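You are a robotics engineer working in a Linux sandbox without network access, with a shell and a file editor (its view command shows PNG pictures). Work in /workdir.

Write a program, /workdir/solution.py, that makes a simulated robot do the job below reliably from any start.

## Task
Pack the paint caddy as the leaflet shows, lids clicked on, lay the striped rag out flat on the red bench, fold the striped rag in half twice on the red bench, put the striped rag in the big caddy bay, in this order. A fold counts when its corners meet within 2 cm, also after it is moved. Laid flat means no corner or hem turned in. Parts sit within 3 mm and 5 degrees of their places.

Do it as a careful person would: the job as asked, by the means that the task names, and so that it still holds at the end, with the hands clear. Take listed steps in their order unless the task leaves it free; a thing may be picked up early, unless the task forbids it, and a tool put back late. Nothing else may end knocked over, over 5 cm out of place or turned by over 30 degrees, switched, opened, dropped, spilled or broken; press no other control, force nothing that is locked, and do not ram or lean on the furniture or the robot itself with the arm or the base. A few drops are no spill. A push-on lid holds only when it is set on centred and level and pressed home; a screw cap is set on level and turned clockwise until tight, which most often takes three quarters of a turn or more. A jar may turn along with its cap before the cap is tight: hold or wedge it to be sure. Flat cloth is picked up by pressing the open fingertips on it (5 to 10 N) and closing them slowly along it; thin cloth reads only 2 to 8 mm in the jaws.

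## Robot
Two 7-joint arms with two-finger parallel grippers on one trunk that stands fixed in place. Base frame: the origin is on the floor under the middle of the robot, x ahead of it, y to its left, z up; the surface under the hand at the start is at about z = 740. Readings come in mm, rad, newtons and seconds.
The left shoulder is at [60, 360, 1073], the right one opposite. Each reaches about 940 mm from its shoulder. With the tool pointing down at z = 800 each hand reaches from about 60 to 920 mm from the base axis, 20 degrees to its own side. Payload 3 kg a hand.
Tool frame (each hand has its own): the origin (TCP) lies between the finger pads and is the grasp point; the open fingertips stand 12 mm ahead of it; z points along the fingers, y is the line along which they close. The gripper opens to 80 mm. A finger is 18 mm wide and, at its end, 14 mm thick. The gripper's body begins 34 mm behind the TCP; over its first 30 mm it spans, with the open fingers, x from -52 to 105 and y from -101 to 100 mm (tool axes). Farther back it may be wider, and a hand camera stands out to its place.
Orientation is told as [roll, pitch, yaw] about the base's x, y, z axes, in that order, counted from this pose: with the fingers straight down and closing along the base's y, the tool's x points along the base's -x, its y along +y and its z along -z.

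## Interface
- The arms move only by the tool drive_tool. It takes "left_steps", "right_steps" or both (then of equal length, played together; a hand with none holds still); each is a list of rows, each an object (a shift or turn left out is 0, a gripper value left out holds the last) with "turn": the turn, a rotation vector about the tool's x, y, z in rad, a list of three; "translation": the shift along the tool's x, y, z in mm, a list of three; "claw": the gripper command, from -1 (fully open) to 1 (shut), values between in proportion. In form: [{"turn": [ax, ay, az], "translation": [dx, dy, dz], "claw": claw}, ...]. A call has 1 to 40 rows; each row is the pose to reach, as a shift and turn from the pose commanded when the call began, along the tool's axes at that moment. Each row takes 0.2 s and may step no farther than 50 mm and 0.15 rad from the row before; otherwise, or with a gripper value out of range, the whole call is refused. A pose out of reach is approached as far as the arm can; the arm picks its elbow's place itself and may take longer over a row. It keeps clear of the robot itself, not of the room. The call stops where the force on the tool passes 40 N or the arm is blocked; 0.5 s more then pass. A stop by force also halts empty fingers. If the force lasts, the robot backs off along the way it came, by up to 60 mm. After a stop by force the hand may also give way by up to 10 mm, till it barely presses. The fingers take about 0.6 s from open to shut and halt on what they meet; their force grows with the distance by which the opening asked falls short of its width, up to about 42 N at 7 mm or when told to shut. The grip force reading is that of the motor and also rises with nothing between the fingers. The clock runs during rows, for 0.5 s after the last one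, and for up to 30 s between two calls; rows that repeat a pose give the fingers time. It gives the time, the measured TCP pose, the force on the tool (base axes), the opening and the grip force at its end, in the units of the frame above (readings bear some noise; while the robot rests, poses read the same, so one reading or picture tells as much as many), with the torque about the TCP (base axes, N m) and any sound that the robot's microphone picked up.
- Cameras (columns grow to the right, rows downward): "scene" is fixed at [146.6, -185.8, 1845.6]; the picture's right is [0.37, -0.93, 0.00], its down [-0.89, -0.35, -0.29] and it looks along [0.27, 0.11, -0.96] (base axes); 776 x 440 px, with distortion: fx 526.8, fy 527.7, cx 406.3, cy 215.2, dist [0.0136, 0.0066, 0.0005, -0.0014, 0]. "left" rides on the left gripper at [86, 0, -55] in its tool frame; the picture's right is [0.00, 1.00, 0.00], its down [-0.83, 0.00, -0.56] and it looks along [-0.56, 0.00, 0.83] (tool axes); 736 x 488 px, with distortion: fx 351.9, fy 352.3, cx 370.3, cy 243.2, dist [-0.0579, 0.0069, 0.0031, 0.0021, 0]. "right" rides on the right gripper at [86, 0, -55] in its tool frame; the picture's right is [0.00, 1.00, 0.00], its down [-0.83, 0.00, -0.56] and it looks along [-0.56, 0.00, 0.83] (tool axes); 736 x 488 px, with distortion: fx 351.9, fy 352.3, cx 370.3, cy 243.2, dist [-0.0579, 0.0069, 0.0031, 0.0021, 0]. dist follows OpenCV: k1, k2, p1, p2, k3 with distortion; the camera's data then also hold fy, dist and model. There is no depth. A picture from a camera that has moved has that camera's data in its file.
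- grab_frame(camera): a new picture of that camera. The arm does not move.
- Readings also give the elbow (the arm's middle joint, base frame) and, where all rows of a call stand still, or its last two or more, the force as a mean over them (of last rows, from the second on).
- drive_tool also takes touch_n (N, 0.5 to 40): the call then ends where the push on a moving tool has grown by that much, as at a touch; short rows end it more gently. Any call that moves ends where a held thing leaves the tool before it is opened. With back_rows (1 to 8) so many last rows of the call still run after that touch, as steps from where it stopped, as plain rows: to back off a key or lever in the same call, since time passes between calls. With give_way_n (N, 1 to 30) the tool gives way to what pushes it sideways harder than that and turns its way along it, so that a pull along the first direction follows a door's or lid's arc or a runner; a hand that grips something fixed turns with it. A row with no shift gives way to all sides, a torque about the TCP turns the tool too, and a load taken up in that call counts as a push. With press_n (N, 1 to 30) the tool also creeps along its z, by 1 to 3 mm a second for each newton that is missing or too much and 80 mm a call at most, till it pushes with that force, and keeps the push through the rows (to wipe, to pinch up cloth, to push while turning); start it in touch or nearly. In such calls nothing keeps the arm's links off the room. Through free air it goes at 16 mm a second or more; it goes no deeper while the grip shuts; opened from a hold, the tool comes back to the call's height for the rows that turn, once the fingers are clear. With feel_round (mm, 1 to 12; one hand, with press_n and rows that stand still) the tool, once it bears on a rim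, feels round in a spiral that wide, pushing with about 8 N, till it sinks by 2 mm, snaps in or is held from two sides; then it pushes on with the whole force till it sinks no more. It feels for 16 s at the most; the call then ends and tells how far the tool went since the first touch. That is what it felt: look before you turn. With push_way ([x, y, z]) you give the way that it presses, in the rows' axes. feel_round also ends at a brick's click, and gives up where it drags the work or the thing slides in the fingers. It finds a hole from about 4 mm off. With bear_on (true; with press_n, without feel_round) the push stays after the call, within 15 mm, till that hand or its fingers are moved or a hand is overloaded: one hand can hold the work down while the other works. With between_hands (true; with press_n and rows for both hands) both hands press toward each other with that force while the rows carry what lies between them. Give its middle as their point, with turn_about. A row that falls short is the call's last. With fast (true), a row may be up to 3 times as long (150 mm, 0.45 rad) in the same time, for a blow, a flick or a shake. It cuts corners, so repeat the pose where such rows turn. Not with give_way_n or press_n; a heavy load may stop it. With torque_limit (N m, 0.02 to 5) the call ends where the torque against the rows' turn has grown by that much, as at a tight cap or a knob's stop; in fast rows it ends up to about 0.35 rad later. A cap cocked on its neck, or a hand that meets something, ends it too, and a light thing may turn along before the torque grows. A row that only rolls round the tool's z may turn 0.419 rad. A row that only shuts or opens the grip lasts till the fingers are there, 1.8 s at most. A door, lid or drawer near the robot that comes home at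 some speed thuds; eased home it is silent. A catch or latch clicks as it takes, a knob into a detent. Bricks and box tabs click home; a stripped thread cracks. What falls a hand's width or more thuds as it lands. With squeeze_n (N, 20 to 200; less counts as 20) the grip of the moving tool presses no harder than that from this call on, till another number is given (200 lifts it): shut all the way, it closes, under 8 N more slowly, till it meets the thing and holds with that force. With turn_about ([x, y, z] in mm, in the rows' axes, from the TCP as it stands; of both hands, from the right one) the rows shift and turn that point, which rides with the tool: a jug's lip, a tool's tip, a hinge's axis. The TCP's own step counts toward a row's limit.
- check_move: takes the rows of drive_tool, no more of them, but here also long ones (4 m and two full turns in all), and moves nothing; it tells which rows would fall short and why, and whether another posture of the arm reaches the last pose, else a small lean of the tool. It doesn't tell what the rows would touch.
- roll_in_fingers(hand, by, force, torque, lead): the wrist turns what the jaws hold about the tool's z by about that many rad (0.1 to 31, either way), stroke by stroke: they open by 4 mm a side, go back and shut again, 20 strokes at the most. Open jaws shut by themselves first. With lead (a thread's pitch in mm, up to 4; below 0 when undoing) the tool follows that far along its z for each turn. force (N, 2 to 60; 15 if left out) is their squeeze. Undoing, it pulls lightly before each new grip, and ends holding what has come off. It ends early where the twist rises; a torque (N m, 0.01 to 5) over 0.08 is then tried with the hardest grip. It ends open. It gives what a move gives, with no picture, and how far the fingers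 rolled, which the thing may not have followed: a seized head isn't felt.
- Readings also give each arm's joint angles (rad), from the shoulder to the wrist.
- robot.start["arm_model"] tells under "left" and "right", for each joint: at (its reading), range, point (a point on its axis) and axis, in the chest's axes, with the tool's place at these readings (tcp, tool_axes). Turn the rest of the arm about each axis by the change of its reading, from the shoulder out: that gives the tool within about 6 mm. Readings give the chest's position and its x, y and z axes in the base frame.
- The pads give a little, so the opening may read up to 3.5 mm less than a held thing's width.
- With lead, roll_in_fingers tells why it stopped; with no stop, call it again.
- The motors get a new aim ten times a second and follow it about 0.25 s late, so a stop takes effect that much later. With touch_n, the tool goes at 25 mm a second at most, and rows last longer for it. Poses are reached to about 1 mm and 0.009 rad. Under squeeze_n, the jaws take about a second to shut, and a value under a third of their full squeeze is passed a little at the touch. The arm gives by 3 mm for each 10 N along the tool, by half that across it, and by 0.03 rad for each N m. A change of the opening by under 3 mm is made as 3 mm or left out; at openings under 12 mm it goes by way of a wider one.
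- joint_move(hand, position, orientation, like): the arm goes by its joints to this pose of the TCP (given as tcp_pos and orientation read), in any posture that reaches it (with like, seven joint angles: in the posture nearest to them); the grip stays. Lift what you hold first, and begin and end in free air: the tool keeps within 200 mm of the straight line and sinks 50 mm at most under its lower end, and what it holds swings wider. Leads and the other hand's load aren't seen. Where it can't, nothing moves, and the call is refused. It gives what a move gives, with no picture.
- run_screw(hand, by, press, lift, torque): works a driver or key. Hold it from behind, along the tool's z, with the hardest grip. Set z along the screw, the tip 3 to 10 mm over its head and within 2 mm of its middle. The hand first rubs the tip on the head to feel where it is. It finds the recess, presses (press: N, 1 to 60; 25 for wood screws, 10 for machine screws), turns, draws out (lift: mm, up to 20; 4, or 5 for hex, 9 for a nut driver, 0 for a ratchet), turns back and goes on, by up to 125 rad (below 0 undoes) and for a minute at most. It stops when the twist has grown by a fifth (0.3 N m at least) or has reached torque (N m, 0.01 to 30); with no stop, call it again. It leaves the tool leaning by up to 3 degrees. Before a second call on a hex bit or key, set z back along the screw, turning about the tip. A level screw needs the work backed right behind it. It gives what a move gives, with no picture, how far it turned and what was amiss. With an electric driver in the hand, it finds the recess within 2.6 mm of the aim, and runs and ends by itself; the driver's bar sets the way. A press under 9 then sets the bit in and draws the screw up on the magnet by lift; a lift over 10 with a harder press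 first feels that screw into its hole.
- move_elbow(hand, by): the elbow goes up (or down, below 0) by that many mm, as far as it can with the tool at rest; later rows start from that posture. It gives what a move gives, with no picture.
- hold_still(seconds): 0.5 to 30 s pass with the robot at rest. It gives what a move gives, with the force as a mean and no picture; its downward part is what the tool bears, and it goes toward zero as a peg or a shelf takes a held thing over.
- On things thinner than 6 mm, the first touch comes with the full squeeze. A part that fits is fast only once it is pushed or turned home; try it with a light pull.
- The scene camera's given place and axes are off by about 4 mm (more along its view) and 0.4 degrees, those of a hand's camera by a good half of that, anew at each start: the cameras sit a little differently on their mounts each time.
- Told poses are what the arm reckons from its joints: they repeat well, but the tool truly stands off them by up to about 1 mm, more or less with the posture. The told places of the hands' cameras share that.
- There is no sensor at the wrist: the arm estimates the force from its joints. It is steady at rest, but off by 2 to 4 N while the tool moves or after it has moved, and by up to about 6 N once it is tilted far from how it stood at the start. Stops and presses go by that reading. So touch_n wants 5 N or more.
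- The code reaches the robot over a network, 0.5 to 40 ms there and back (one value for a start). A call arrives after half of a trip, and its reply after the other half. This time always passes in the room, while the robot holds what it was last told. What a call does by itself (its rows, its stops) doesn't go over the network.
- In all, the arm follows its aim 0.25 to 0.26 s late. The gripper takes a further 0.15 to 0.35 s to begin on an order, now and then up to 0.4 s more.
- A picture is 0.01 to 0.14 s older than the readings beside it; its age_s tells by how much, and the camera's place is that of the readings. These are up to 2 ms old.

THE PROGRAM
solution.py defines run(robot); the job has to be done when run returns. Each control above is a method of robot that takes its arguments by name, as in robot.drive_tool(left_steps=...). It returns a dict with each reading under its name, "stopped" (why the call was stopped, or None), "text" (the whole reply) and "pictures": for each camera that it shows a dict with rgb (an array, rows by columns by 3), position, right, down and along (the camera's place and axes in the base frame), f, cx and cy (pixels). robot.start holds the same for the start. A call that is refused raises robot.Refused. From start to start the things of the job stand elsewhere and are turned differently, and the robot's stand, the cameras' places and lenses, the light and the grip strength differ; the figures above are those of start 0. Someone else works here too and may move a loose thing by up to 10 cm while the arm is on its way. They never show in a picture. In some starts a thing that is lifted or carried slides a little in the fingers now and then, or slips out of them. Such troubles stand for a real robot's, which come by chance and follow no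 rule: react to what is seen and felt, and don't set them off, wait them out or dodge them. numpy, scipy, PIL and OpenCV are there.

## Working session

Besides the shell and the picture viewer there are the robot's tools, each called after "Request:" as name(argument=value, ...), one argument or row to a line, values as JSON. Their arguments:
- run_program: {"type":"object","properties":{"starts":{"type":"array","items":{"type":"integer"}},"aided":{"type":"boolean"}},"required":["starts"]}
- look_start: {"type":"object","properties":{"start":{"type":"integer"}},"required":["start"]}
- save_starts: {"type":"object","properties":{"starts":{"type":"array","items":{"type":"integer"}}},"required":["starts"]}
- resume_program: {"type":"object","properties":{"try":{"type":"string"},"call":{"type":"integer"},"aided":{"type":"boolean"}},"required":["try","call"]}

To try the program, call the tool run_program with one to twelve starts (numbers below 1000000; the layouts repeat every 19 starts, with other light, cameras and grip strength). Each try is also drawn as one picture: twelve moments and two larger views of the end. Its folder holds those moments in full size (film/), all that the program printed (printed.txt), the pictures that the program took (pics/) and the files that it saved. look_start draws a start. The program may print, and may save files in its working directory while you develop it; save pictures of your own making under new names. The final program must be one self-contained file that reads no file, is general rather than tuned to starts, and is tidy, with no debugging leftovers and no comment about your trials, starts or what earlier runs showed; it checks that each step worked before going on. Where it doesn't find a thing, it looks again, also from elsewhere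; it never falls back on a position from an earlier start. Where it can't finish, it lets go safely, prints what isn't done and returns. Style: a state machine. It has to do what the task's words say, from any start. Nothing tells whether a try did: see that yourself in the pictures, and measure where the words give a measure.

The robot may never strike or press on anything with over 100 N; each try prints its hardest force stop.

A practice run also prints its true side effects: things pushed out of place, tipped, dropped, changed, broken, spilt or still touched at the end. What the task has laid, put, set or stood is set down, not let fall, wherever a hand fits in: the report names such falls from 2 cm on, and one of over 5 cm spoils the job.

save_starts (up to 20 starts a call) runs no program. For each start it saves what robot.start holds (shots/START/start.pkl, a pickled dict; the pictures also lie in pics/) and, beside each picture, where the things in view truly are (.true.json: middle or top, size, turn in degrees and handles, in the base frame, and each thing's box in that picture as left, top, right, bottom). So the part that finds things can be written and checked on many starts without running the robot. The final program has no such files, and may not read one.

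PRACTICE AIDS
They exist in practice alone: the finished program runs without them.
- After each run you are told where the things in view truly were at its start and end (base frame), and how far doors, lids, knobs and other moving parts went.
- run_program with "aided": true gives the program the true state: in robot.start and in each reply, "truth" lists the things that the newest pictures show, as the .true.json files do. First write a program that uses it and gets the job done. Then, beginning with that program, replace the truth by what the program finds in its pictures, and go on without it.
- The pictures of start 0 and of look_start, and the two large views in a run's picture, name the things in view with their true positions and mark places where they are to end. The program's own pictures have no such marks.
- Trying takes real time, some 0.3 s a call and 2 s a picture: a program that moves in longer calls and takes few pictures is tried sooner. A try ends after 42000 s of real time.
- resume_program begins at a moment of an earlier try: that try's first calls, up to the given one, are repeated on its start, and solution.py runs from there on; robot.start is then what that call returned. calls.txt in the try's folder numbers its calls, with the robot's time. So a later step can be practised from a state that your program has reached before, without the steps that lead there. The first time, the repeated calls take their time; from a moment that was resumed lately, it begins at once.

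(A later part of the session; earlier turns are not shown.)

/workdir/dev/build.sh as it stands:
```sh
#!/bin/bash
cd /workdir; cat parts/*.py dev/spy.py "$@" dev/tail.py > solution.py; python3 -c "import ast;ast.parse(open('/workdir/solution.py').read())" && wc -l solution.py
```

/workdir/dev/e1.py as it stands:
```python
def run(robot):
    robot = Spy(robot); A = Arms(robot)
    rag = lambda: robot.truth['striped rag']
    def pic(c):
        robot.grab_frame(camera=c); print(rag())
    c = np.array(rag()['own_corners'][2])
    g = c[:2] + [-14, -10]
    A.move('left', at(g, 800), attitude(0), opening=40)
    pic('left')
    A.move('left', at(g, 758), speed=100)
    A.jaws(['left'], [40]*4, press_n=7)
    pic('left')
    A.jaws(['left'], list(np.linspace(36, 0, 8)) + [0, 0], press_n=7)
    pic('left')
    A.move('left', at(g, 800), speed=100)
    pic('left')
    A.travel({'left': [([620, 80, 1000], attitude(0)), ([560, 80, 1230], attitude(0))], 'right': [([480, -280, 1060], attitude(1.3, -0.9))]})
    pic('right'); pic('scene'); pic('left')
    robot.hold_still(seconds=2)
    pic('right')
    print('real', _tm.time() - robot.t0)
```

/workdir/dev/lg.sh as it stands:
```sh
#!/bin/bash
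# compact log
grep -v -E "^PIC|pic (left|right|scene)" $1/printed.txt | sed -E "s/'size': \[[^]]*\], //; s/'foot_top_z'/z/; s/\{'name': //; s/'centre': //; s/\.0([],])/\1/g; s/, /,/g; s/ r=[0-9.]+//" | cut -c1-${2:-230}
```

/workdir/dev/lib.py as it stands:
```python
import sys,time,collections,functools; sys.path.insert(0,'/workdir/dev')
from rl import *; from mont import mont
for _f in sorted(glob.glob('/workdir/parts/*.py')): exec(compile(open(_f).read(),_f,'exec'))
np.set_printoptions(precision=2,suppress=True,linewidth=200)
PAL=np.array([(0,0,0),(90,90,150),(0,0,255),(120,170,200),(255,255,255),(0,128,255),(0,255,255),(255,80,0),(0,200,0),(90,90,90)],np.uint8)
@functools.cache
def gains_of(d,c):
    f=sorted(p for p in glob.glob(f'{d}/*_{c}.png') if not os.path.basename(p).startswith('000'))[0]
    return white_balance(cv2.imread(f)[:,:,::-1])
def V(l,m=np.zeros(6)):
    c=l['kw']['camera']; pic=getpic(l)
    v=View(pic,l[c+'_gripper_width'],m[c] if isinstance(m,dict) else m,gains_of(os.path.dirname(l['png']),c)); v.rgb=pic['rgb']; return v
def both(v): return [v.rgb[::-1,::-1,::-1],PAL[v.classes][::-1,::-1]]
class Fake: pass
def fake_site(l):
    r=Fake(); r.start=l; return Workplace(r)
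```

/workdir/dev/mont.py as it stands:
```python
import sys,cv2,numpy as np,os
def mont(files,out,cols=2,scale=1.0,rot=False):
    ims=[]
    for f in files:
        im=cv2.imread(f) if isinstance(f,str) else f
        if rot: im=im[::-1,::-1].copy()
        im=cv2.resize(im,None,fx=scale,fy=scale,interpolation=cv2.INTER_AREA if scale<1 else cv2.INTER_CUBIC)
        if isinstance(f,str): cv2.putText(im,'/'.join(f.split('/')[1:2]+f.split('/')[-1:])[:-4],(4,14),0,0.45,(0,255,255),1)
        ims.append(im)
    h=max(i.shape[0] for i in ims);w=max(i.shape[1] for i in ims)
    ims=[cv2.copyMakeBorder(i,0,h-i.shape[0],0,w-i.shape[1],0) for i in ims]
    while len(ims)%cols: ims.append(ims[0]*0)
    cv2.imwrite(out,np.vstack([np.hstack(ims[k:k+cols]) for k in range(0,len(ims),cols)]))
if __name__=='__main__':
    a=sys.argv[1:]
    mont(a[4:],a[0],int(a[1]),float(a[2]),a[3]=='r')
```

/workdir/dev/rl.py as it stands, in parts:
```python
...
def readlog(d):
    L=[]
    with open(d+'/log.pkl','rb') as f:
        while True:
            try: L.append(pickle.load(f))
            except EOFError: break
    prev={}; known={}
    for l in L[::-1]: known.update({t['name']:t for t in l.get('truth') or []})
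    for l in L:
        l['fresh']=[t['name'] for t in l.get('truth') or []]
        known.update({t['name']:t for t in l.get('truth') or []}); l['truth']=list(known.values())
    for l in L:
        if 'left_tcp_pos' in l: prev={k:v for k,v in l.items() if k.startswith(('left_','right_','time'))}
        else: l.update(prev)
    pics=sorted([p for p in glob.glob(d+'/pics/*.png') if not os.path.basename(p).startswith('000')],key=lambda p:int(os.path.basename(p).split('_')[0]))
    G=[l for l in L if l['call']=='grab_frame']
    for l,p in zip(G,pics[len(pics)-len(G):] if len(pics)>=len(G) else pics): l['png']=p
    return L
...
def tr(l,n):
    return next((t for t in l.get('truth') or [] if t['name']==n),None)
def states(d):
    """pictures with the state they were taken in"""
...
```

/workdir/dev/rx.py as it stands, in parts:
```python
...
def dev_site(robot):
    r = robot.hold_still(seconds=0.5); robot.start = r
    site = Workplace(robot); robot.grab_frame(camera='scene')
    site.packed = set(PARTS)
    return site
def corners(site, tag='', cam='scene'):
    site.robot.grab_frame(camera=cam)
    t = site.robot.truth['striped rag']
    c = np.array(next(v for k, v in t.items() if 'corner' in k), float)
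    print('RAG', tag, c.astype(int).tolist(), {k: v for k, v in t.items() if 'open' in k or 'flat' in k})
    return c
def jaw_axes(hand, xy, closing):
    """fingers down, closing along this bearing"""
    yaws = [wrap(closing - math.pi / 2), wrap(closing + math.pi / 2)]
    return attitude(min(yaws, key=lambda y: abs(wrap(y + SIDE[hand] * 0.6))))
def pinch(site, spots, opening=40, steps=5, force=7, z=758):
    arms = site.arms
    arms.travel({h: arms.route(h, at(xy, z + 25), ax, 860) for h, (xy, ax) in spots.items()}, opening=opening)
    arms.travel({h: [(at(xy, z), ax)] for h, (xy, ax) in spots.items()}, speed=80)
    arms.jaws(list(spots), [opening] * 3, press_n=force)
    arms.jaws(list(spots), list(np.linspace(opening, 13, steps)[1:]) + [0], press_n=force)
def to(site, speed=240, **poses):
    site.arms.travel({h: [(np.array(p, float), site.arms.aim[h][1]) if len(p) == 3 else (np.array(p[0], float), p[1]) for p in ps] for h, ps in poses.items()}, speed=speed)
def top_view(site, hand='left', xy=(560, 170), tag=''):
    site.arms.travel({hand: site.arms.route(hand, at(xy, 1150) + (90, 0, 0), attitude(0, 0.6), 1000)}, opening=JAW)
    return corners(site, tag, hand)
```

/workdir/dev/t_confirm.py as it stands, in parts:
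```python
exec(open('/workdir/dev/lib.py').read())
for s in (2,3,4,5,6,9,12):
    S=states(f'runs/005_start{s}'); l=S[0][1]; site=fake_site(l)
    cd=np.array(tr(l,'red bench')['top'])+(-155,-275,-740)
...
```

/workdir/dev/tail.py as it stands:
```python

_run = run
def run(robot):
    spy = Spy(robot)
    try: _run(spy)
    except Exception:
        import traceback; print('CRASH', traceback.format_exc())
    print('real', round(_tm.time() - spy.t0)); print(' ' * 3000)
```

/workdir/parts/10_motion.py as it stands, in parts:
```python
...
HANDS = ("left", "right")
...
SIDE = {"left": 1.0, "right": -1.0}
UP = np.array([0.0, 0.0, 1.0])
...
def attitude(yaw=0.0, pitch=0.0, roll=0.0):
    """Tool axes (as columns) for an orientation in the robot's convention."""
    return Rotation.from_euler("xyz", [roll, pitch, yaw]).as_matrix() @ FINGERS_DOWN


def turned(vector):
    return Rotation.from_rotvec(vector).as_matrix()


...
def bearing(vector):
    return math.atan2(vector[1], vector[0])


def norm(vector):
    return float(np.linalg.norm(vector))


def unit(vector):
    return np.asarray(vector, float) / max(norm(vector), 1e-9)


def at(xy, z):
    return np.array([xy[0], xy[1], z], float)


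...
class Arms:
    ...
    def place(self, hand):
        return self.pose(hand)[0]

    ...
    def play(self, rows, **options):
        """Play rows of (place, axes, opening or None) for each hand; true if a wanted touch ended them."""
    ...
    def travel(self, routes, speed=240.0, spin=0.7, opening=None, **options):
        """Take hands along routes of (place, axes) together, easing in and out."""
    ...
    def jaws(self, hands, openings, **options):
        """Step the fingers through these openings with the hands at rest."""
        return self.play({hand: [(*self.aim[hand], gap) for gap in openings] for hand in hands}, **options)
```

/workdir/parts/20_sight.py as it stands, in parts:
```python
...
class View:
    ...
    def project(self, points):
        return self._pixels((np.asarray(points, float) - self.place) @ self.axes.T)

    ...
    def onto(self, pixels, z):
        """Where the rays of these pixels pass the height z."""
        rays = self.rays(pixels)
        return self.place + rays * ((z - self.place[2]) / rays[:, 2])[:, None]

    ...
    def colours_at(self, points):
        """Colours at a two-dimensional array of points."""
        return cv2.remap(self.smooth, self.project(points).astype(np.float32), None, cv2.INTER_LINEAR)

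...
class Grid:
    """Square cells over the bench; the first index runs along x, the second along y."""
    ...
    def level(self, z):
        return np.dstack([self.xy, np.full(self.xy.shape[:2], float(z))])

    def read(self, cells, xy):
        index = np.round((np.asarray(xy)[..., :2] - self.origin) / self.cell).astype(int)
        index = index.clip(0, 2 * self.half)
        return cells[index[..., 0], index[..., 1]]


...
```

```bash
cd /workdir; dev/lg.sh runs/006_start9 330 | head -50; ls runs/006_start9/pics | grep png | tail -6; python3 dev/mont.py view/a.png 2 1 r $(ls runs/006_start9/pics/*.png | grep -v scene | tail -4)
```

```text
  #1 t=296.1 L0 [592.6,149.3,1189.6] o[0.002,0.752,-0.002] F[1.2,0.8,1.4] w79.9 R0 [599.4,-379.2,1188.1] o[-0.002,0.794,-0.004] F[1.2,-0.5,0.1] w79.6 {'seconds': 0.5} 
RAG start [[505,51,744],[708,-45,751],[786,87,741],[501,100,741]] {'lies_open': 0.23}
  #4 t=299.9 L16 [521.7,50.4,783.2] o[-0.005,0,-1.609] F[1.7,1.1,1.5] w40.1  
  #5 t=301.0 L3 [522.7,50.1,759.1] o[-0.005,0,-1.607] F[0.6,1,2] w40.1  
  #6 t=302.1 L3 [522.6,50.5,755.5] o[-0.002,0,-1.608] F[0.6,-0.1,2] w40.1 {'press_n': 7} 
  #7 t=304.8 L5 [522.9,49.6,755.3] o[0.002,0.002,-1.607] F[0.5,-0.2,5.7] w4.1 {'press_n': 7} 
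RAG pinched [[517,19,749],[702,-54,753],[786,87,741],[502,107,752]] {'lies_open': 0.24}
  #9 t=309.1 L19 [501.5,-58.2,1247.1] o[-0.009,0.005,0] F[0.5,1.1,-2.5] w3.7  
RAG hung [[419,-15,1095],[440,-102,1219],[600,-62,948],[481,4,868]] {'lies_open': 0.1}
  #11 t=313.7 L20 [499.1,470.4,795.5] o[0.002,0.006,-0.003] F[2.1,-0.3,-0.6] w3.7  
RAG laid [[408,453,753],[471,185,750],[569,198,751],[530,473,791]] {'lies_open': 0.26}
  #13 t=316.0 R9 [569.5,-49.5,1150.4] o[-0.002,0.606,0.002] F[1,-0.8,-0.2] w79.6  
RAG laid [[407,453,752],[471,185,750],[569,198,751],[529,473,791]] {'lies_open': 0.26}
  #15 t=318.9 R12 [468.9,202.3,783.1] o[-0.002,0.007,-0.002] F[-1.1,-0.6,-0.6] w39.8  
  #16 t=320.0 R3 [468.4,203,758] o[-0.002,0.007,0] F[-1,0.4,0.1] w39.8  
  #17 t=321.1 R3 [468.9,204,754.5] o[0.007,0.002,0] F[-0.7,-2.2,8.8] w39.4 {'press_n': 7} 
  #18 t=328.2 R5 [469,204.3,754.4] o[0.007,0,0.004] F[-0.2,1,7.9] w4.1 {'press_n': 7} 
RAG pinched [[408,453,753],[469,206,740],[571,192,759],[529,473,789]] {'lies_open': 0.27}
  #20 t=330.1 L10 [564,424.7,917] o[-0.026,0.009,-0.016] F[1.7,-9.1,-1.3] w4.4 R10 [542.5,115.7,904.3] o[0.042,-0.009,0.035] F[-1.3,9.4,-0.3] w2.0  ['stops so far: 1,the hardest at 55 N','stopped in row 7 (right hand): the force on the tool passed its limit at 55 N (the readings are from after the stop); the commanded pose is no
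CRASH Traceback (most recent call last):
  File "solution.py",line 1625,in run
    try: _run(spy)
         ~~~~^^^^^
  File "solution.py",line 1612,in run
    to(site,left=[(620,420,1030)],right=[(620,0,1030)])
    ~~^^^^^^^^^^^^^^^^^^^^^^^^^^^^^^^^^^^^^^^^^^^^^^^^^^^^^^^
  File "solution.py",line 1593,in to
    site.arms.travel({h: [(np.array(p,float),site.arms.aim[h][1]) if len(p) == 3 else (np.array(p[0],float),p[1]) for p in ps] for h,ps in poses.items()},speed=speed)
    ~~~~~~~~~~~~~~~~^^^^^^^^^^^^^^^^^^^^^^^^^^^^^^^^^^^^^^^^^^^^^^^^^^^^^^^^^^^^^^^^^^^^^^^^^^^^^^^^^^^^^^^^^^^^^^^^^^^^^^^^^^^^^^^^^^^^^^^^^^^^^^^^^^^^^^^^^^^^^^^^^^^^^^^^
  File "solution.py",line 203,in travel
    return self.play(rows,**options)
           ~~~~~~~~~^^^^^^^^^^^^^^^^^
  File "solution.py",line 152,in play
    raise Setback(f"the move was stopped ({stopped})")
<run_path>.Setback: the move was stopped (stopped in row 7 (right hand): the force on the tool passed its limit at 55 N (the readings are from after the stop); the commanded pose is now the measured one)

real 437
                                                                                                                                                                                                                                                                                                                                          
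281_scene.png
286_left.png
288_right.png
291_scene.png
293_right.png
298_right.png
```

View /workdir/view/a.png

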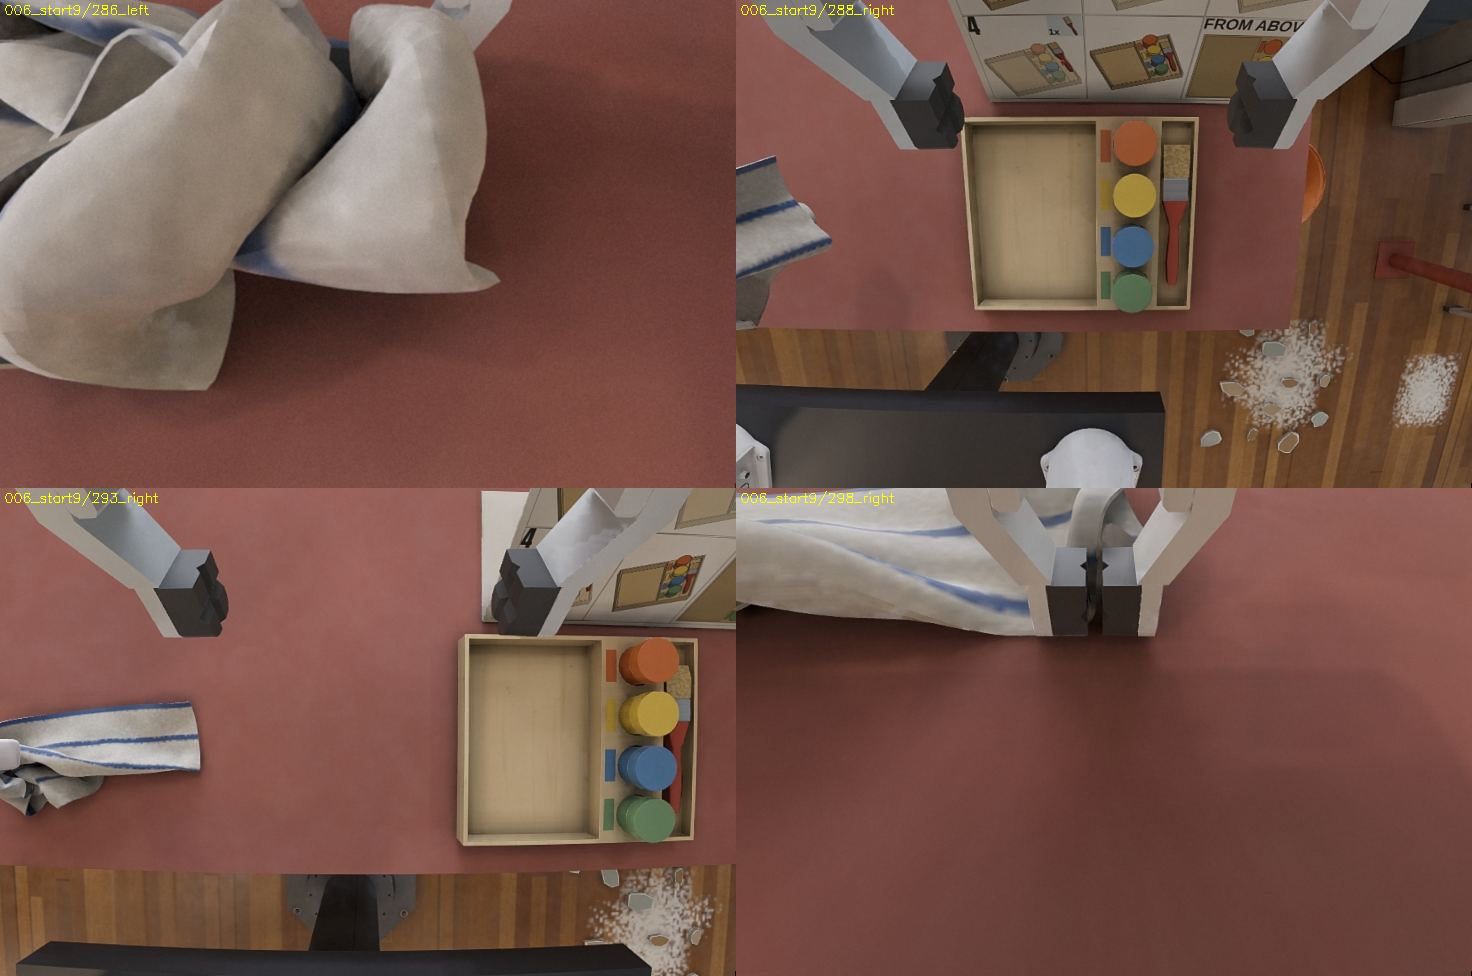

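```bash
cd /workdir && sed -i "s/np.array(next(v for k, v in t.items() if 'corner' in k), float)/np.array(t['own_corners'], float)/" dev/rx.py && sed -i "s/print('CRASH', traceback.format_exc())/print('CRASH', ' | '.join(l.strip()[:110] for l in traceback.format_exc().splitlines() if l.strip(' ~^'))[-700:])/" dev/tail.py && python3 - <<'EOF'
exec(open('/workdir/dev/lib.py').read())
L=readlog('runs/006_start9'); ims=[]
for l in L:
    if l['call']=='grab_frame': print(l['n'],np.array(tr(l,'striped rag')['own_corners'],int).tolist())
for d in ('003_start0','003_start19'):
  for l in readlog('runs/'+d):
    if 'striped rag' in l['fresh'] and l['call']=='grab_frame': print(d,l['n'],l.get('left_tcp_pos'),l.get('left_gripper_width'),np.array(tr(l,'striped rag')['own_corners'],int).tolist())
seen=set()
for s in (9,1,2,3,12):
    S=states(f'runs/005_start{s}'); l=S[0][1]; v=V(l); t=tr(l,'striped rag')
    g=Grid(t['centre'],200,0.8); im=(v.colours_at(g.level(745))*255).clip(0,255).astype(np.uint8)[:,:,::-1].copy()
    im=im[::-1,::-1].copy()
    for k,c in enumerate(t['own_corners']):
        q=2*g.half-(v.onto(v.project(c),745)[0,:2]-g.origin)/g.cell; cv2.circle(im,(int(q[1]),int(q[0])),5,(0,255,0),1); cv2.putText(im,str(k),(int(q[1])+6,int(q[0])),0,0.6,(0,255,0),2)
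    ims.append(im)
ims.append(cv2.imread('runs/006_start9/pics/291_scene.png')[:,:500])
mont(ims,'view/a.png',3,1)
EOF
```

```text
2 [[511, 56, 741], [593, 109, 742], [786, 87, 741], [678, -31, 777]]
3 [[511, 56, 741], [593, 109, 742], [786, 87, 741], [678, -31, 777]]
8 [[522, 53, 741], [575, 111, 742], [786, 87, 741], [672, -36, 777]]
10 [[495, -59, 1233], [426, -10, 1069], [481, 4, 868], [600, -62, 948]]
12 [[493, 470, 781], [435, 417, 742], [485, 205, 741], [569, 198, 751]]
14 [[493, 470, 781], [435, 417, 742], [485, 205, 741], [569, 198, 751]]
19 [[493, 469, 781], [435, 417, 742], [487, 197, 740], [571, 192, 759]]
003_start0 2 [671.5, 76.0, 799.2] 40.0 [[411, 56, 741], [493, 109, 742], [686, 87, 741], [578, -31, 777]]
003_start0 5 [672.8, 76.2, 753.9] 40.0 [[411, 56, 741], [493, 109, 742], [686, 86, 741], [578, -31, 777]]
003_start0 7 [673.0, 76.3, 753.7] 2.5 [[411, 56, 741], [493, 109, 742], [684, 77, 744], [579, -31, 778]]
003_start0 9 [671.3, 77.6, 796.9] 2.5 [[411, 56, 741], [493, 109, 742], [682, 78, 787], [580, -38, 776]]
003_start0 11 [560.2, 79.8, 1227.8] 2.5 [[488, 62, 741], [557, 32, 837], [571, 80, 1218], [526, 41, 958]]
003_start0 12 [560.2, 79.8, 1227.8] 2.5 [[487, 62, 741], [557, 33, 837], [571, 80, 1218], [526, 39, 958]]
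003_start0 13 [560.2, 79.8, 1227.8] 2.5 [[487, 62, 741], [556, 33, 837], [571, 80, 1217], [527, 38, 958]]
003_start0 15 [560.3, 79.7, 1227.1] 2.5 [[527, 38, 741], [595, 86, 834], [572, 80, 1217], [558, 50, 951]]
003_start19 2 [671.9, 76.4, 799.8] 40.0 [[411, 56, 741], [492, 109, 742], [686, 87, 741], [578, -31, 777]]
003_start19 5 [672.2, 76.4, 754.6] 40.0 [[411, 56, 741], [492, 109, 742], [686, 88, 741], [578, -31, 777]]
003_start19 7 [672.6, 76.0, 754.6] 3.4 [[411, 56, 741], [492, 109, 742], [684, 77, 742], [579, -31, 778]]
003_start19 9 [671.0, 77.7, 796.4] 2.9 [[411, 56, 741], [492, 109, 742], [683, 79, 784], [582, -41, 774]]
003_start19 11 [560.2, 79.4, 1226.9] 2.9 [[484, 48, 741], [590, 72, 830], [572, 80, 1215], [552, 26, 955]]
003_start19 12 [560.2, 79.4, 1226.9] 2.9 [[484, 48, 741], [592, 75, 830], [572, 81, 1215], [555, 27, 955]]
003_start19 13 [560.2, 79.4, 1226.9] 2.9 [[484, 47, 741], [594, 77, 830], [572, 81, 1215], [556, 28, 954]]
003_start19 15 [560.6, 79.4, 1226.7] 2.9 [[534, 36, 741], [593, 108, 829], [572, 80, 1215], [556, 45, 951]]
```

View /workdir/view/a.png

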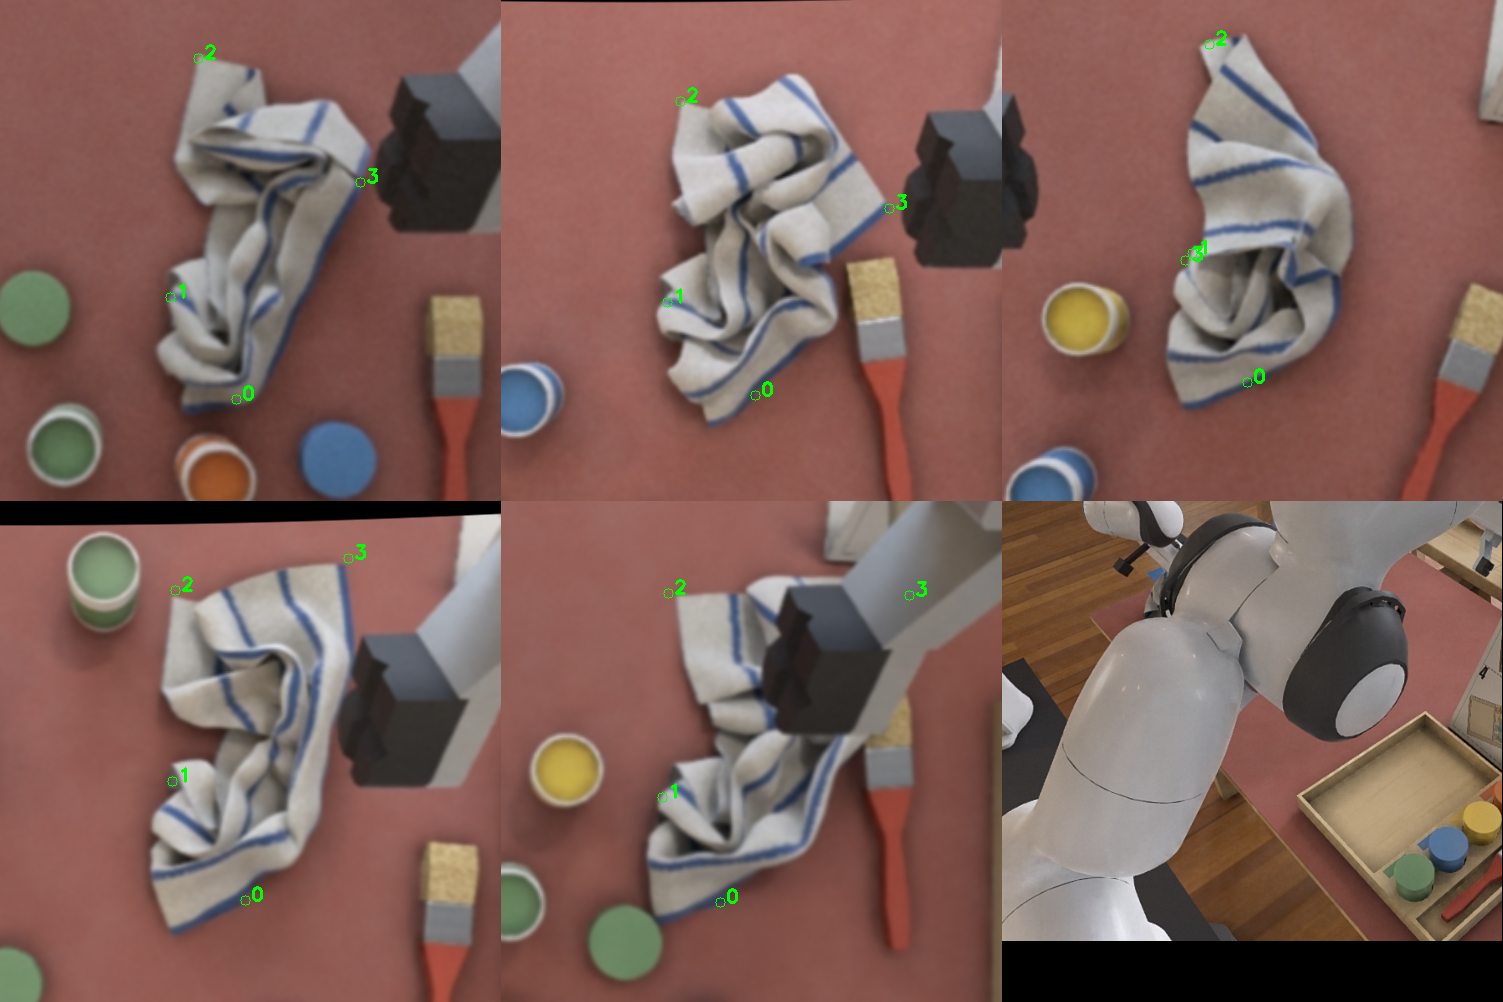

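```bash
cd /workdir && python3 - <<'EOF'
p='dev/rx.py'; s=open(p).read()
s=s.replace('''    arms.jaws(list(spots), list(np.linspace(opening, 13, steps)[1:]) + [0], press_n=force)
''','''    gaps = list(np.linspace(opening, 13, steps)[1:]) + [0] * 4
    arms.play({h: [(arms.aim[h][0] + arms.aim[h][1][:, 0] * 0.3 * ((k + 1) % 2), arms.aim[h][1], g) for k, g in enumerate(gaps)] for h in spots}, press_n=force)
''')
s+='''
def taut(site, most=60, back=6):
    arms = site.arms
    way = unit(at(arms.aim['left'][0] - arms.aim['right'][0], 0))
    felt = arms.travel({h: [(arms.aim[h][0] + SIDE[h] * way * most / 2, arms.aim[h][1])] for h in HANDS}, speed=12, touch_n=5)
    print('TAUT', felt, norm(arms.place('left') - arms.place('right')))
    return norm(arms.place('left') - arms.place('right')) - back
def pair(site, mid_y, gap, path, speed=150, axes=None):
    arms = site.arms
    arms.travel({h: [(np.array([x, mid_y + SIDE[h] * gap / 2, z]), axes[h] if axes else arms.aim[h][1]) for x, z in path] for h in HANDS}, speed=speed)
'''
open(p,'w').write(s)
EOF
cat > dev/e4.py <<'EOF'
def run(robot):
    site = dev_site(robot); arms = site.arms
    c = corners(site, 'start')
    inward = unit([-1, -0.7])
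    pinch(site, {'left': (c[2][:2] + 18 * inward, jaw_axes('left', c[2], bearing(inward)))})
    corners(site, 'pinched', 'left')
    to(site, left=[(650, 60, 1000), ((520, -90, 1255), attitude(0))])
    corners(site, 'hung', 'right')
    to(site, left=[(520, -30, 1230), (520, 370, 830), (520, 460, 800)], speed=200)
    c = corners(site, 'laid')
    k = c[:, 1].argmin()
    top_view(site, 'right', (480, 20), 'laid')
    pinch(site, {'right': (c[k][:2] + (0, 18), jaw_axes('right', c[k], math.pi / 2))})
    corners(site, 'pinched', 'right')
    gap = norm(arms.place('left') - arms.place('right')) - 10
    pair(site, 180, gap, [(740, 1020)])
    gap = taut(site)
    corners(site, 'stretched', 'left')
    pair(site, 180, gap, [(720, 990), (520, 800), (440, 765)])
    corners(site, 'crown', 'left')
    arms.jaws(HANDS, [40])
    pair(site, 180, gap, [(440, 900)])
    to(site, right=[(450, -250, 1050)])
    top_view(site, 'left', (560, 180), 'crown')
EOF
dev/build.sh dev/rx.py dev/e4.py
```

```text
1639 solution.py
```

Request:
resume_program(
  try="005_start9",
  call=244,
  aided=true,
)

```text
start 9: the program ran to its end; ended at 345 s after 29 calls; force stops 0; side effects: none; picture: runs/007_start9/film.png
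truly, at the start (base frame, mm): green sample pot middle [479.0, 191.0, 771.0], turned -9.0 degrees; blue sample pot middle [604.0, 316.0, 771.0], turned -62.0 degrees; yellow sample pot middle [380.0, 408.0, 771.0], turned -61.0 degrees; orange sample pot middle [456.0, 80.0, 771.0], turned 76.0 degrees; sash brush middle [486.0, -114.0, 748.0], turned -90.0 degrees; green pot lid middle [582.0, 219.0, 747.0], turned -164.0 degrees; blue pot lid middle [461.0, -21.0, 747.0], turned -41.0 degrees; yellow pot lid middle [524.0, 443.0, 747.0], turned -158.0 degrees; orange pot lid middle [459.0, 313.0, 747.0], turned 36.0 degrees; striped rag middle [631.0, 46.0, 756.0], its own corners [[511.0, 56.0, 741.0], [593.0, 109.0, 742.0], [786.0, 87.0, 741.0], [678.0, -31.0, 777.0]], 23% lying open; red bench top [670.0, -75.0, 740.0], turned -90.0 degrees; big caddy bay top [515.0, -281.0, 746.0], turned -90.0 degrees; leaflet middle [778.0, -428.0, 873.0], turned -91.0 degrees; paint caddy middle [515.0, -350.0, 758.0], turned -90.0 degrees
truly, at the end (base frame, mm): green sample pot middle [412.0, -423.0, 777.0], turned -10.0 degrees; blue sample pot middle [480.0, -423.0, 777.0], turned -61.0 degrees; yellow sample pot middle [550.0, -425.0, 777.0], turned -59.0 degrees; orange sample pot middle [618.0, -425.0, 777.0], turned 77.0 degrees; sash brush middle [515.0, -487.0, 768.0], turned -90.0 degrees; green pot lid middle [412.0, -423.0, 806.0], turned 173.0 degrees; blue pot lid middle [480.0, -423.0, 806.0], turned -40.0 degrees; yellow pot lid middle [550.0, -425.0, 806.0], turned -158.0 degrees; orange pot lid middle [618.0, -425.0, 806.0], turned 36.0 degrees; striped rag middle [492.0, 164.0, 743.0], its own corners [[428.0, -85.0, 753.0], [648.0, 90.0, 741.0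], [408.0, 415.0, 741.0], [638.0, 252.0, 748.0]], 59% lying open; red bench top [670.0, -75.0, 740.0], turned -90.0 degrees; big caddy bay top [515.0, -280.0, 746.0], turned -90.0 degrees; paint caddy middle [515.0, -349.0, 758.0], turned -90.0 degrees; leaflet middle [778.0, -428.0, 873.0], turned -91.0 degrees
```

```bash
cd /workdir; cat > dev/last.sh <<'EOF'
#!/bin/bash
# last run: compact log + montage of last N hand pictures
cd /workdir; R=$(ls -d runs/* | tail -1); echo $R
dev/lg.sh $R 400 | sed -E "s/ o\[[^]]*\]//g; s/\['stops so far[^']*',?//; s/the force on the tool //; s/; the commanded.*//" | grep -E "${2:-.}" | cut -c1-190
python3 dev/mont.py view/a.png ${3:-3} ${4:-0.7} r $(ls $R/pics/*.png | grep -v scene | sort -t/ -k4 -n | tail -$1)
EOF
chmod +x dev/last.sh; dev/last.sh 7
```

```text
runs/007_start9
  #1 t=296.1 L0 [592.6,149.3,1189.6] F[1.2,0.8,1.4] w79.9 R0 [599.3,-379,1188.3] F[1.2,-0.5,0.1] w79.6 {'seconds': 0.5} 
RAG start [[511,56,741],[593,109,742],[786,87,741],[678,-31,777]] {'lies_open': 0.23}
  #4 t=299.1 L12 [770.5,78.2,782.8] F[0.7,-1.3,-0.7] w40.1  
  #5 t=300.1 L3 [770.5,76.9,757.7] F[0.9,2.3,0.8] w40.1  
  #6 t=301.2 L3 [770.6,77.1,754.4] F[1.2,0,4.4] w40.1 {'press_n': 7} 
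  #7 t=304.6 L8 [771.1,76.8,754.4] F[-1.2,0,6.8] w2.0 {'press_n': 7} 
RAG pinched [[511,56,741],[593,109,742],[771,77,742],[682,-30,780]] {'lies_open': 0.23}
  #9 t=308.2 L15 [519.5,-91.7,1249.2] F[1.7,1.8,-2.4] w2.0  
RAG hung [[531,-114,741],[405,-51,845],[518,-92,1237],[462,-69,994]] {'lies_open': 0.12}
  #11 t=312.7 L20 [517.7,459.3,799.1] F[1,-0.7,1.2] w2.0  
RAG laid [[531,-32,741],[516,204,741],[516,460,787],[515,283,741]] {'lies_open': 0.56}
  #13 t=315.4 R10 [569.7,20.3,1149.7] F[0,0.2,0.1] w79.6  
RAG laid [[531,-32,741],[516,204,741],[516,460,787],[515,283,741]] {'lies_open': 0.56}
  #15 t=317.9 R10 [529,-14,782.9] F[-0.1,-1.1,0.4] w39.8  
  #16 t=319.0 R3 [529.5,-13.7,758] F[-0.8,-0.4,0] w39.8  
  #17 t=320.1 R3 [529.7,-13.9,753.9] F[-2.6,-2,7.9] w39.4 {'press_n': 7} 
  #18 t=326.7 R8 [529.4,-13.5,754.2] F[-1.2,0.8,5.8] w1.7 {'press_n': 7} 
RAG pinched [[524,-14,740],[516,204,741],[516,459,787],[516,283,741]] {'lies_open': 0.55}
  #20 t=329.9 L13 [739,412.2,1018.9] F[2,1.6,-1.4] w2.0 R13 [740.7,-53.3,1014] F[-0.7,-0.3,-0.9] w1.7  
  #21 t=333.0 L15 [739.3,435.5,1019.1] F[1,-1.8,-0.3] w2.0 R15 [741.8,-75.5,1015.3] F[-0.1,2.2,-1.6] w1.7 {'touch_n': 5} ["stopped in row 13 (left hand): changed by as much as was asked
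TAUT True 511.0202442173891
RAG stretched [[736,-76,1001],[728,101,797],[738,436,1007],[753,273,813]] {'lies_open': 0.17}
  #23 t=336.5 L15 [438,432.7,766.3] F[1.6,-2.5,0.3] w2.0 R15 [438.4,-74.3,765.7] F[-0.4,0.6,0.8] w1.7  
RAG crown [[433,-75,752],[645,100,741],[436,433,754],[638,259,748]] {'lies_open': 0.58}
  #25 t=337.8 L1 [438.2,432.5,766.4] F[0.6,0,-1] w40.1 R1 [438.6,-74.6,765.7] F[-0.5,-1,1] w39.8  
  #26 t=339.7 L7 [438.8,432.8,901.1] F[1.4,1,-1.7] w40.1 R7 [439.3,-74.7,900.8] F[0.1,0.2,-1.6] w39.8  
  #27 t=341.6 R7 [450.9,-252.3,1050.7] F[-2.4,0.3,-2.1] w39.8  
  #28 t=345.2 L12 [649.2,179.8,1149.8] F[1.3,1.4,-1.2] w79.9  
RAG crown [[428,-85,753],[648,90,741],[408,415,741],[638,252,748]] {'lies_open': 0.59}
real 544
                                                                                                                                                                                              
```

View /workdir/view/a.png

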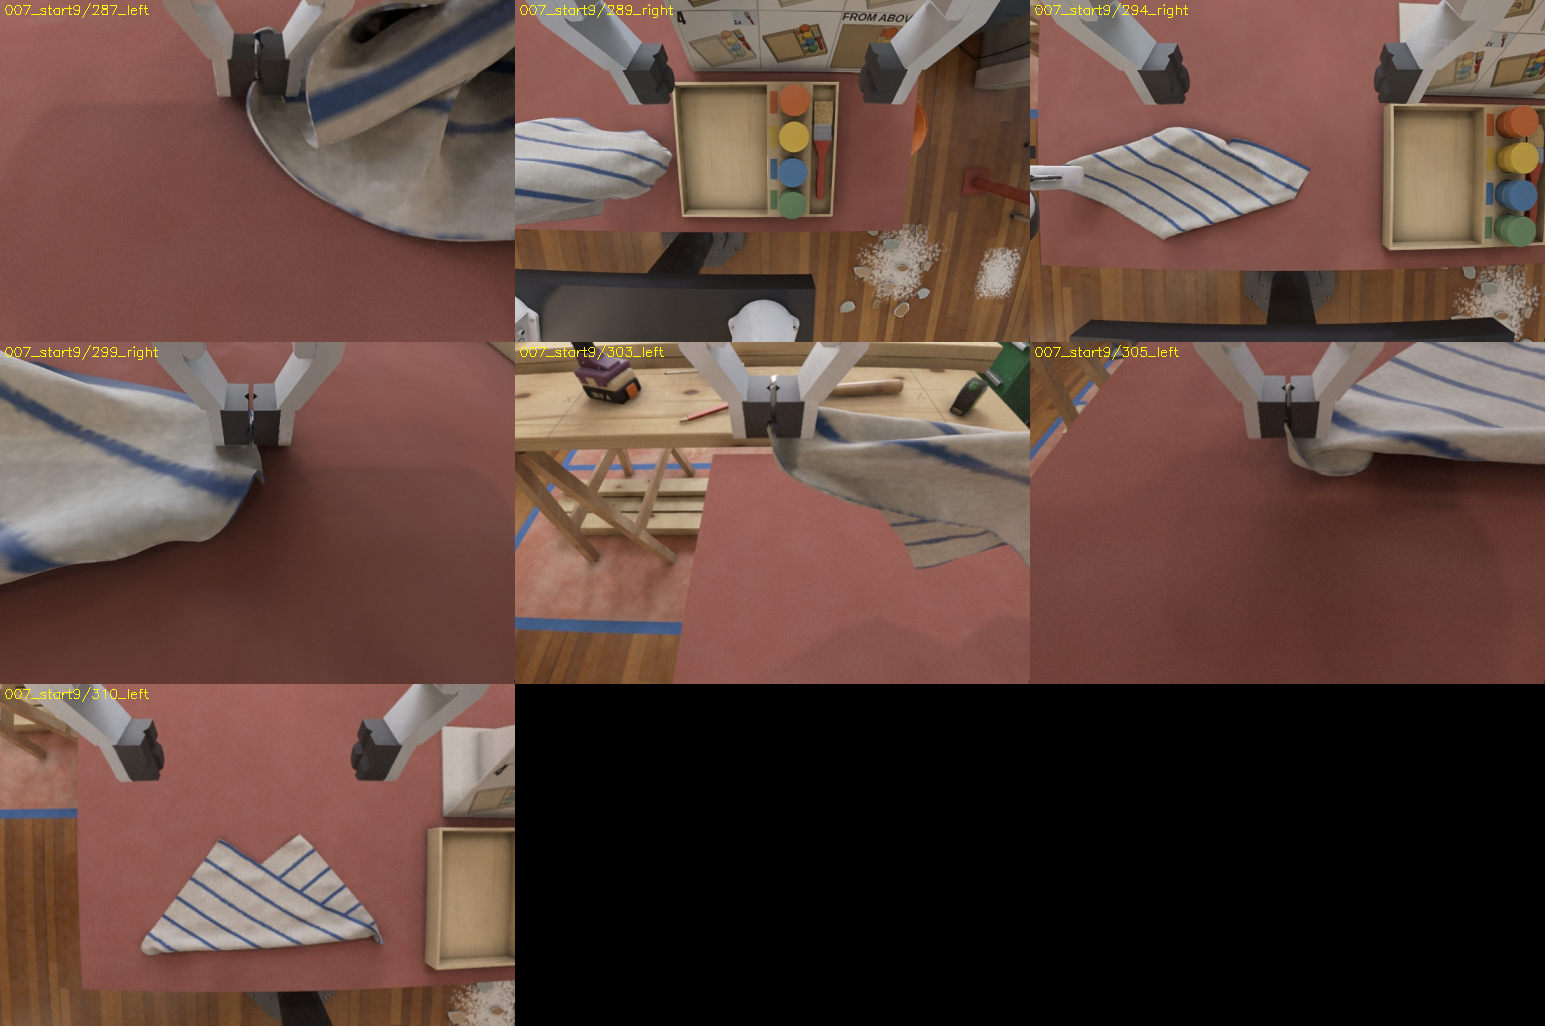

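```bash
cd /workdir && tail -7 runs/007_start9/calls.txt | tr '\n' ';'; cat > dev/e4.py <<'EOF'
def run(robot):
    site = dev_site(robot); arms = site.arms
    c = corners(site, 'start', 'left')
    arms.jaws(['left'], [40])
    along = unit((c[3] - c[0])[:2]); across = np.array([-along[1], along[0]])
    ax = attitude(bearing(across) - math.pi / 2)
    pinch(site, {'left': (c[3][:2] - 12 * along + 16 * across, ax)})
    corners(site, 'pinched', 'left')
    turn = turned(UP * (math.pi / 2 - bearing(along)))
    axes = {h: turn @ arms.aim[h][1] for h in HANDS}
    pair(site, 110, 365, [(420, 1050)], axes=axes)
    gap = taut(site)
    corners(site, 'stretched', 'right')
    pair(site, 110, gap, [(440, 1020), (660, 800), (740, 762)])
    corners(site, 'laid', 'left')
    arms.jaws(HANDS, [40])
    pair(site, 110, gap, [(740, 900)])
    to(site, right=[(520, -120, 950), (450, -250, 1050)])
    c = top_view(site, 'left', (600, 110), 'flat')
    near = sorted(c[np.argsort(c[:, 0])[:2]], key=lambda p: -p[1]); far = sorted(c[np.argsort(c[:, 0])[2:]], key=lambda p: -p[1])
    pinch(site, {h: (near[k][:2] + (16, -12 * SIDE[h]), attitude(SIDE[h] * math.pi / 2)) for k, h in enumerate(HANDS)})
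    corners(site, 'pinched', 'left')
    gap = norm(arms.place('left') - arms.place('right')) - 2
    pair(site, 110, gap, [(560, 950), (700, 1050)])
    corners(site, 'hung', 'left')
    pair(site, 110, gap, [(720, 1050), (700, 1020), (480, 800), (420, 762)])
    arms.jaws(HANDS, [40])
    pair(site, 110, gap, [(420, 900)])
    to(site, right=[((450, -250, 1050), attitude(0))])
    c = top_view(site, 'left', (560, 110), 'flat')
EOF
dev/build.sh dev/rx.py dev/e4.py
```

```text
267 336.5 s drive_tool;268 336.5 s grab_frame;269 337.8 s drive_tool;270 339.7 s drive_tool;271 341.6 s drive_tool;272 345.2 s drive_tool;273 345.2 s grab_frame;1645 solution.py
```

Request:
resume_program(
  try="007_start9",
  call=268,
  aided=true,
)

```text
start 9: the program ran to its end; ended at 366 s after 18 calls; force stops 0; side effects: none; picture: runs/008_start9/film.png
truly, at the start (base frame, mm): green sample pot middle [479.0, 191.0, 771.0], turned -9.0 degrees; blue sample pot middle [604.0, 316.0, 771.0], turned -62.0 degrees; yellow sample pot middle [380.0, 408.0, 771.0], turned -61.0 degrees; orange sample pot middle [456.0, 80.0, 771.0], turned 76.0 degrees; sash brush middle [486.0, -114.0, 748.0], turned -90.0 degrees; green pot lid middle [582.0, 219.0, 747.0], turned -164.0 degrees; blue pot lid middle [461.0, -21.0, 747.0], turned -41.0 degrees; yellow pot lid middle [524.0, 443.0, 747.0], turned -158.0 degrees; orange pot lid middle [459.0, 313.0, 747.0], turned 36.0 degrees; striped rag middle [631.0, 46.0, 756.0], its own corners [[511.0, 56.0, 741.0], [593.0, 109.0, 742.0], [786.0, 87.0, 741.0], [678.0, -31.0, 777.0]], 23% lying open; red bench top [670.0, -75.0, 740.0], turned -90.0 degrees; big caddy bay top [515.0, -281.0, 746.0], turned -90.0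 degrees; leaflet middle [778.0, -428.0, 873.0], turned -91.0 degrees; paint caddy middle [515.0, -350.0, 758.0], turned -90.0 degrees
truly, at the end (base frame, mm): green sample pot middle [412.0, -423.0, 777.0], turned -10.0 degrees; blue sample pot middle [480.0, -423.0, 777.0], turned -61.0 degrees; yellow sample pot middle [550.0, -425.0, 777.0], turned -59.0 degrees; orange sample pot middle [618.0, -425.0, 777.0], turned 77.0 degrees; sash brush middle [515.0, -487.0, 768.0], turned -90.0 degrees; green pot lid middle [412.0, -423.0, 806.0], turned 173.0 degrees; blue pot lid middle [480.0, -423.0, 806.0], turned -40.0 degrees; yellow pot lid middle [550.0, -425.0, 806.0], turned -158.0 degrees; orange pot lid middle [618.0, -425.0, 806.0], turned 36.0 degrees; striped rag middle [615.0, 113.0, 741.0], its own corners [[757.0, -99.0, 741.0], [472.0, -90.0, 754.0], [477.0, 335.0, 741.0], [760.0, 319.0, 742.0]], 97% lying open; red bench top [670.0, -75.0, 740.0], turned -90.0 degrees; big caddy bay top [515.0, -280.0, 746.0], turned -90.0 degrees; paint caddy middle [515.0, -349.0, 758.0], turned -90.0 degrees; leaflet middle [778.0, -428.0, 873.0], turned -91.0 degrees
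```

```bash
cd /workdir; dev/last.sh 8 "RAG|TAUT|press|CRASH|real"
```

```text
runs/008_start9
RAG start [[433,-75,752],[645,100,741],[437,432,754],[638,259,748]] {'lies_open': 0.57}
  #7 t=344.0 L3 [619,256.9,754.1] F[1.1,0.4,7.5] w40.1 {'press_n': 7} 
  #8 t=347.1 L8 [619.3,256.5,754.2] F[2.5,1.2,6.1] w2.0 {'press_n': 7} 
RAG pinched [[433,-76,752],[648,89,741],[421,418,741],[626,256,741]] {'lies_open': 0.58}
TAUT True 402.70658052731153
RAG stretched [[416,-94,1036],[416,-84,761],[430,330,772],[430,317,1025]] {'lies_open': 0.1}
RAG laid [[736,-93,749],[471,-91,754],[477,334,741],[749,316,741]] {'lies_open': 0.95}
CRASH Traceback (most recent call last): | File "solution.py",line 1642,in run | try: _run(spy) | File "solution.py",line 1626,in run | c = top_view(site,'left',(600,110),'flat') | File "sol
real 184
```

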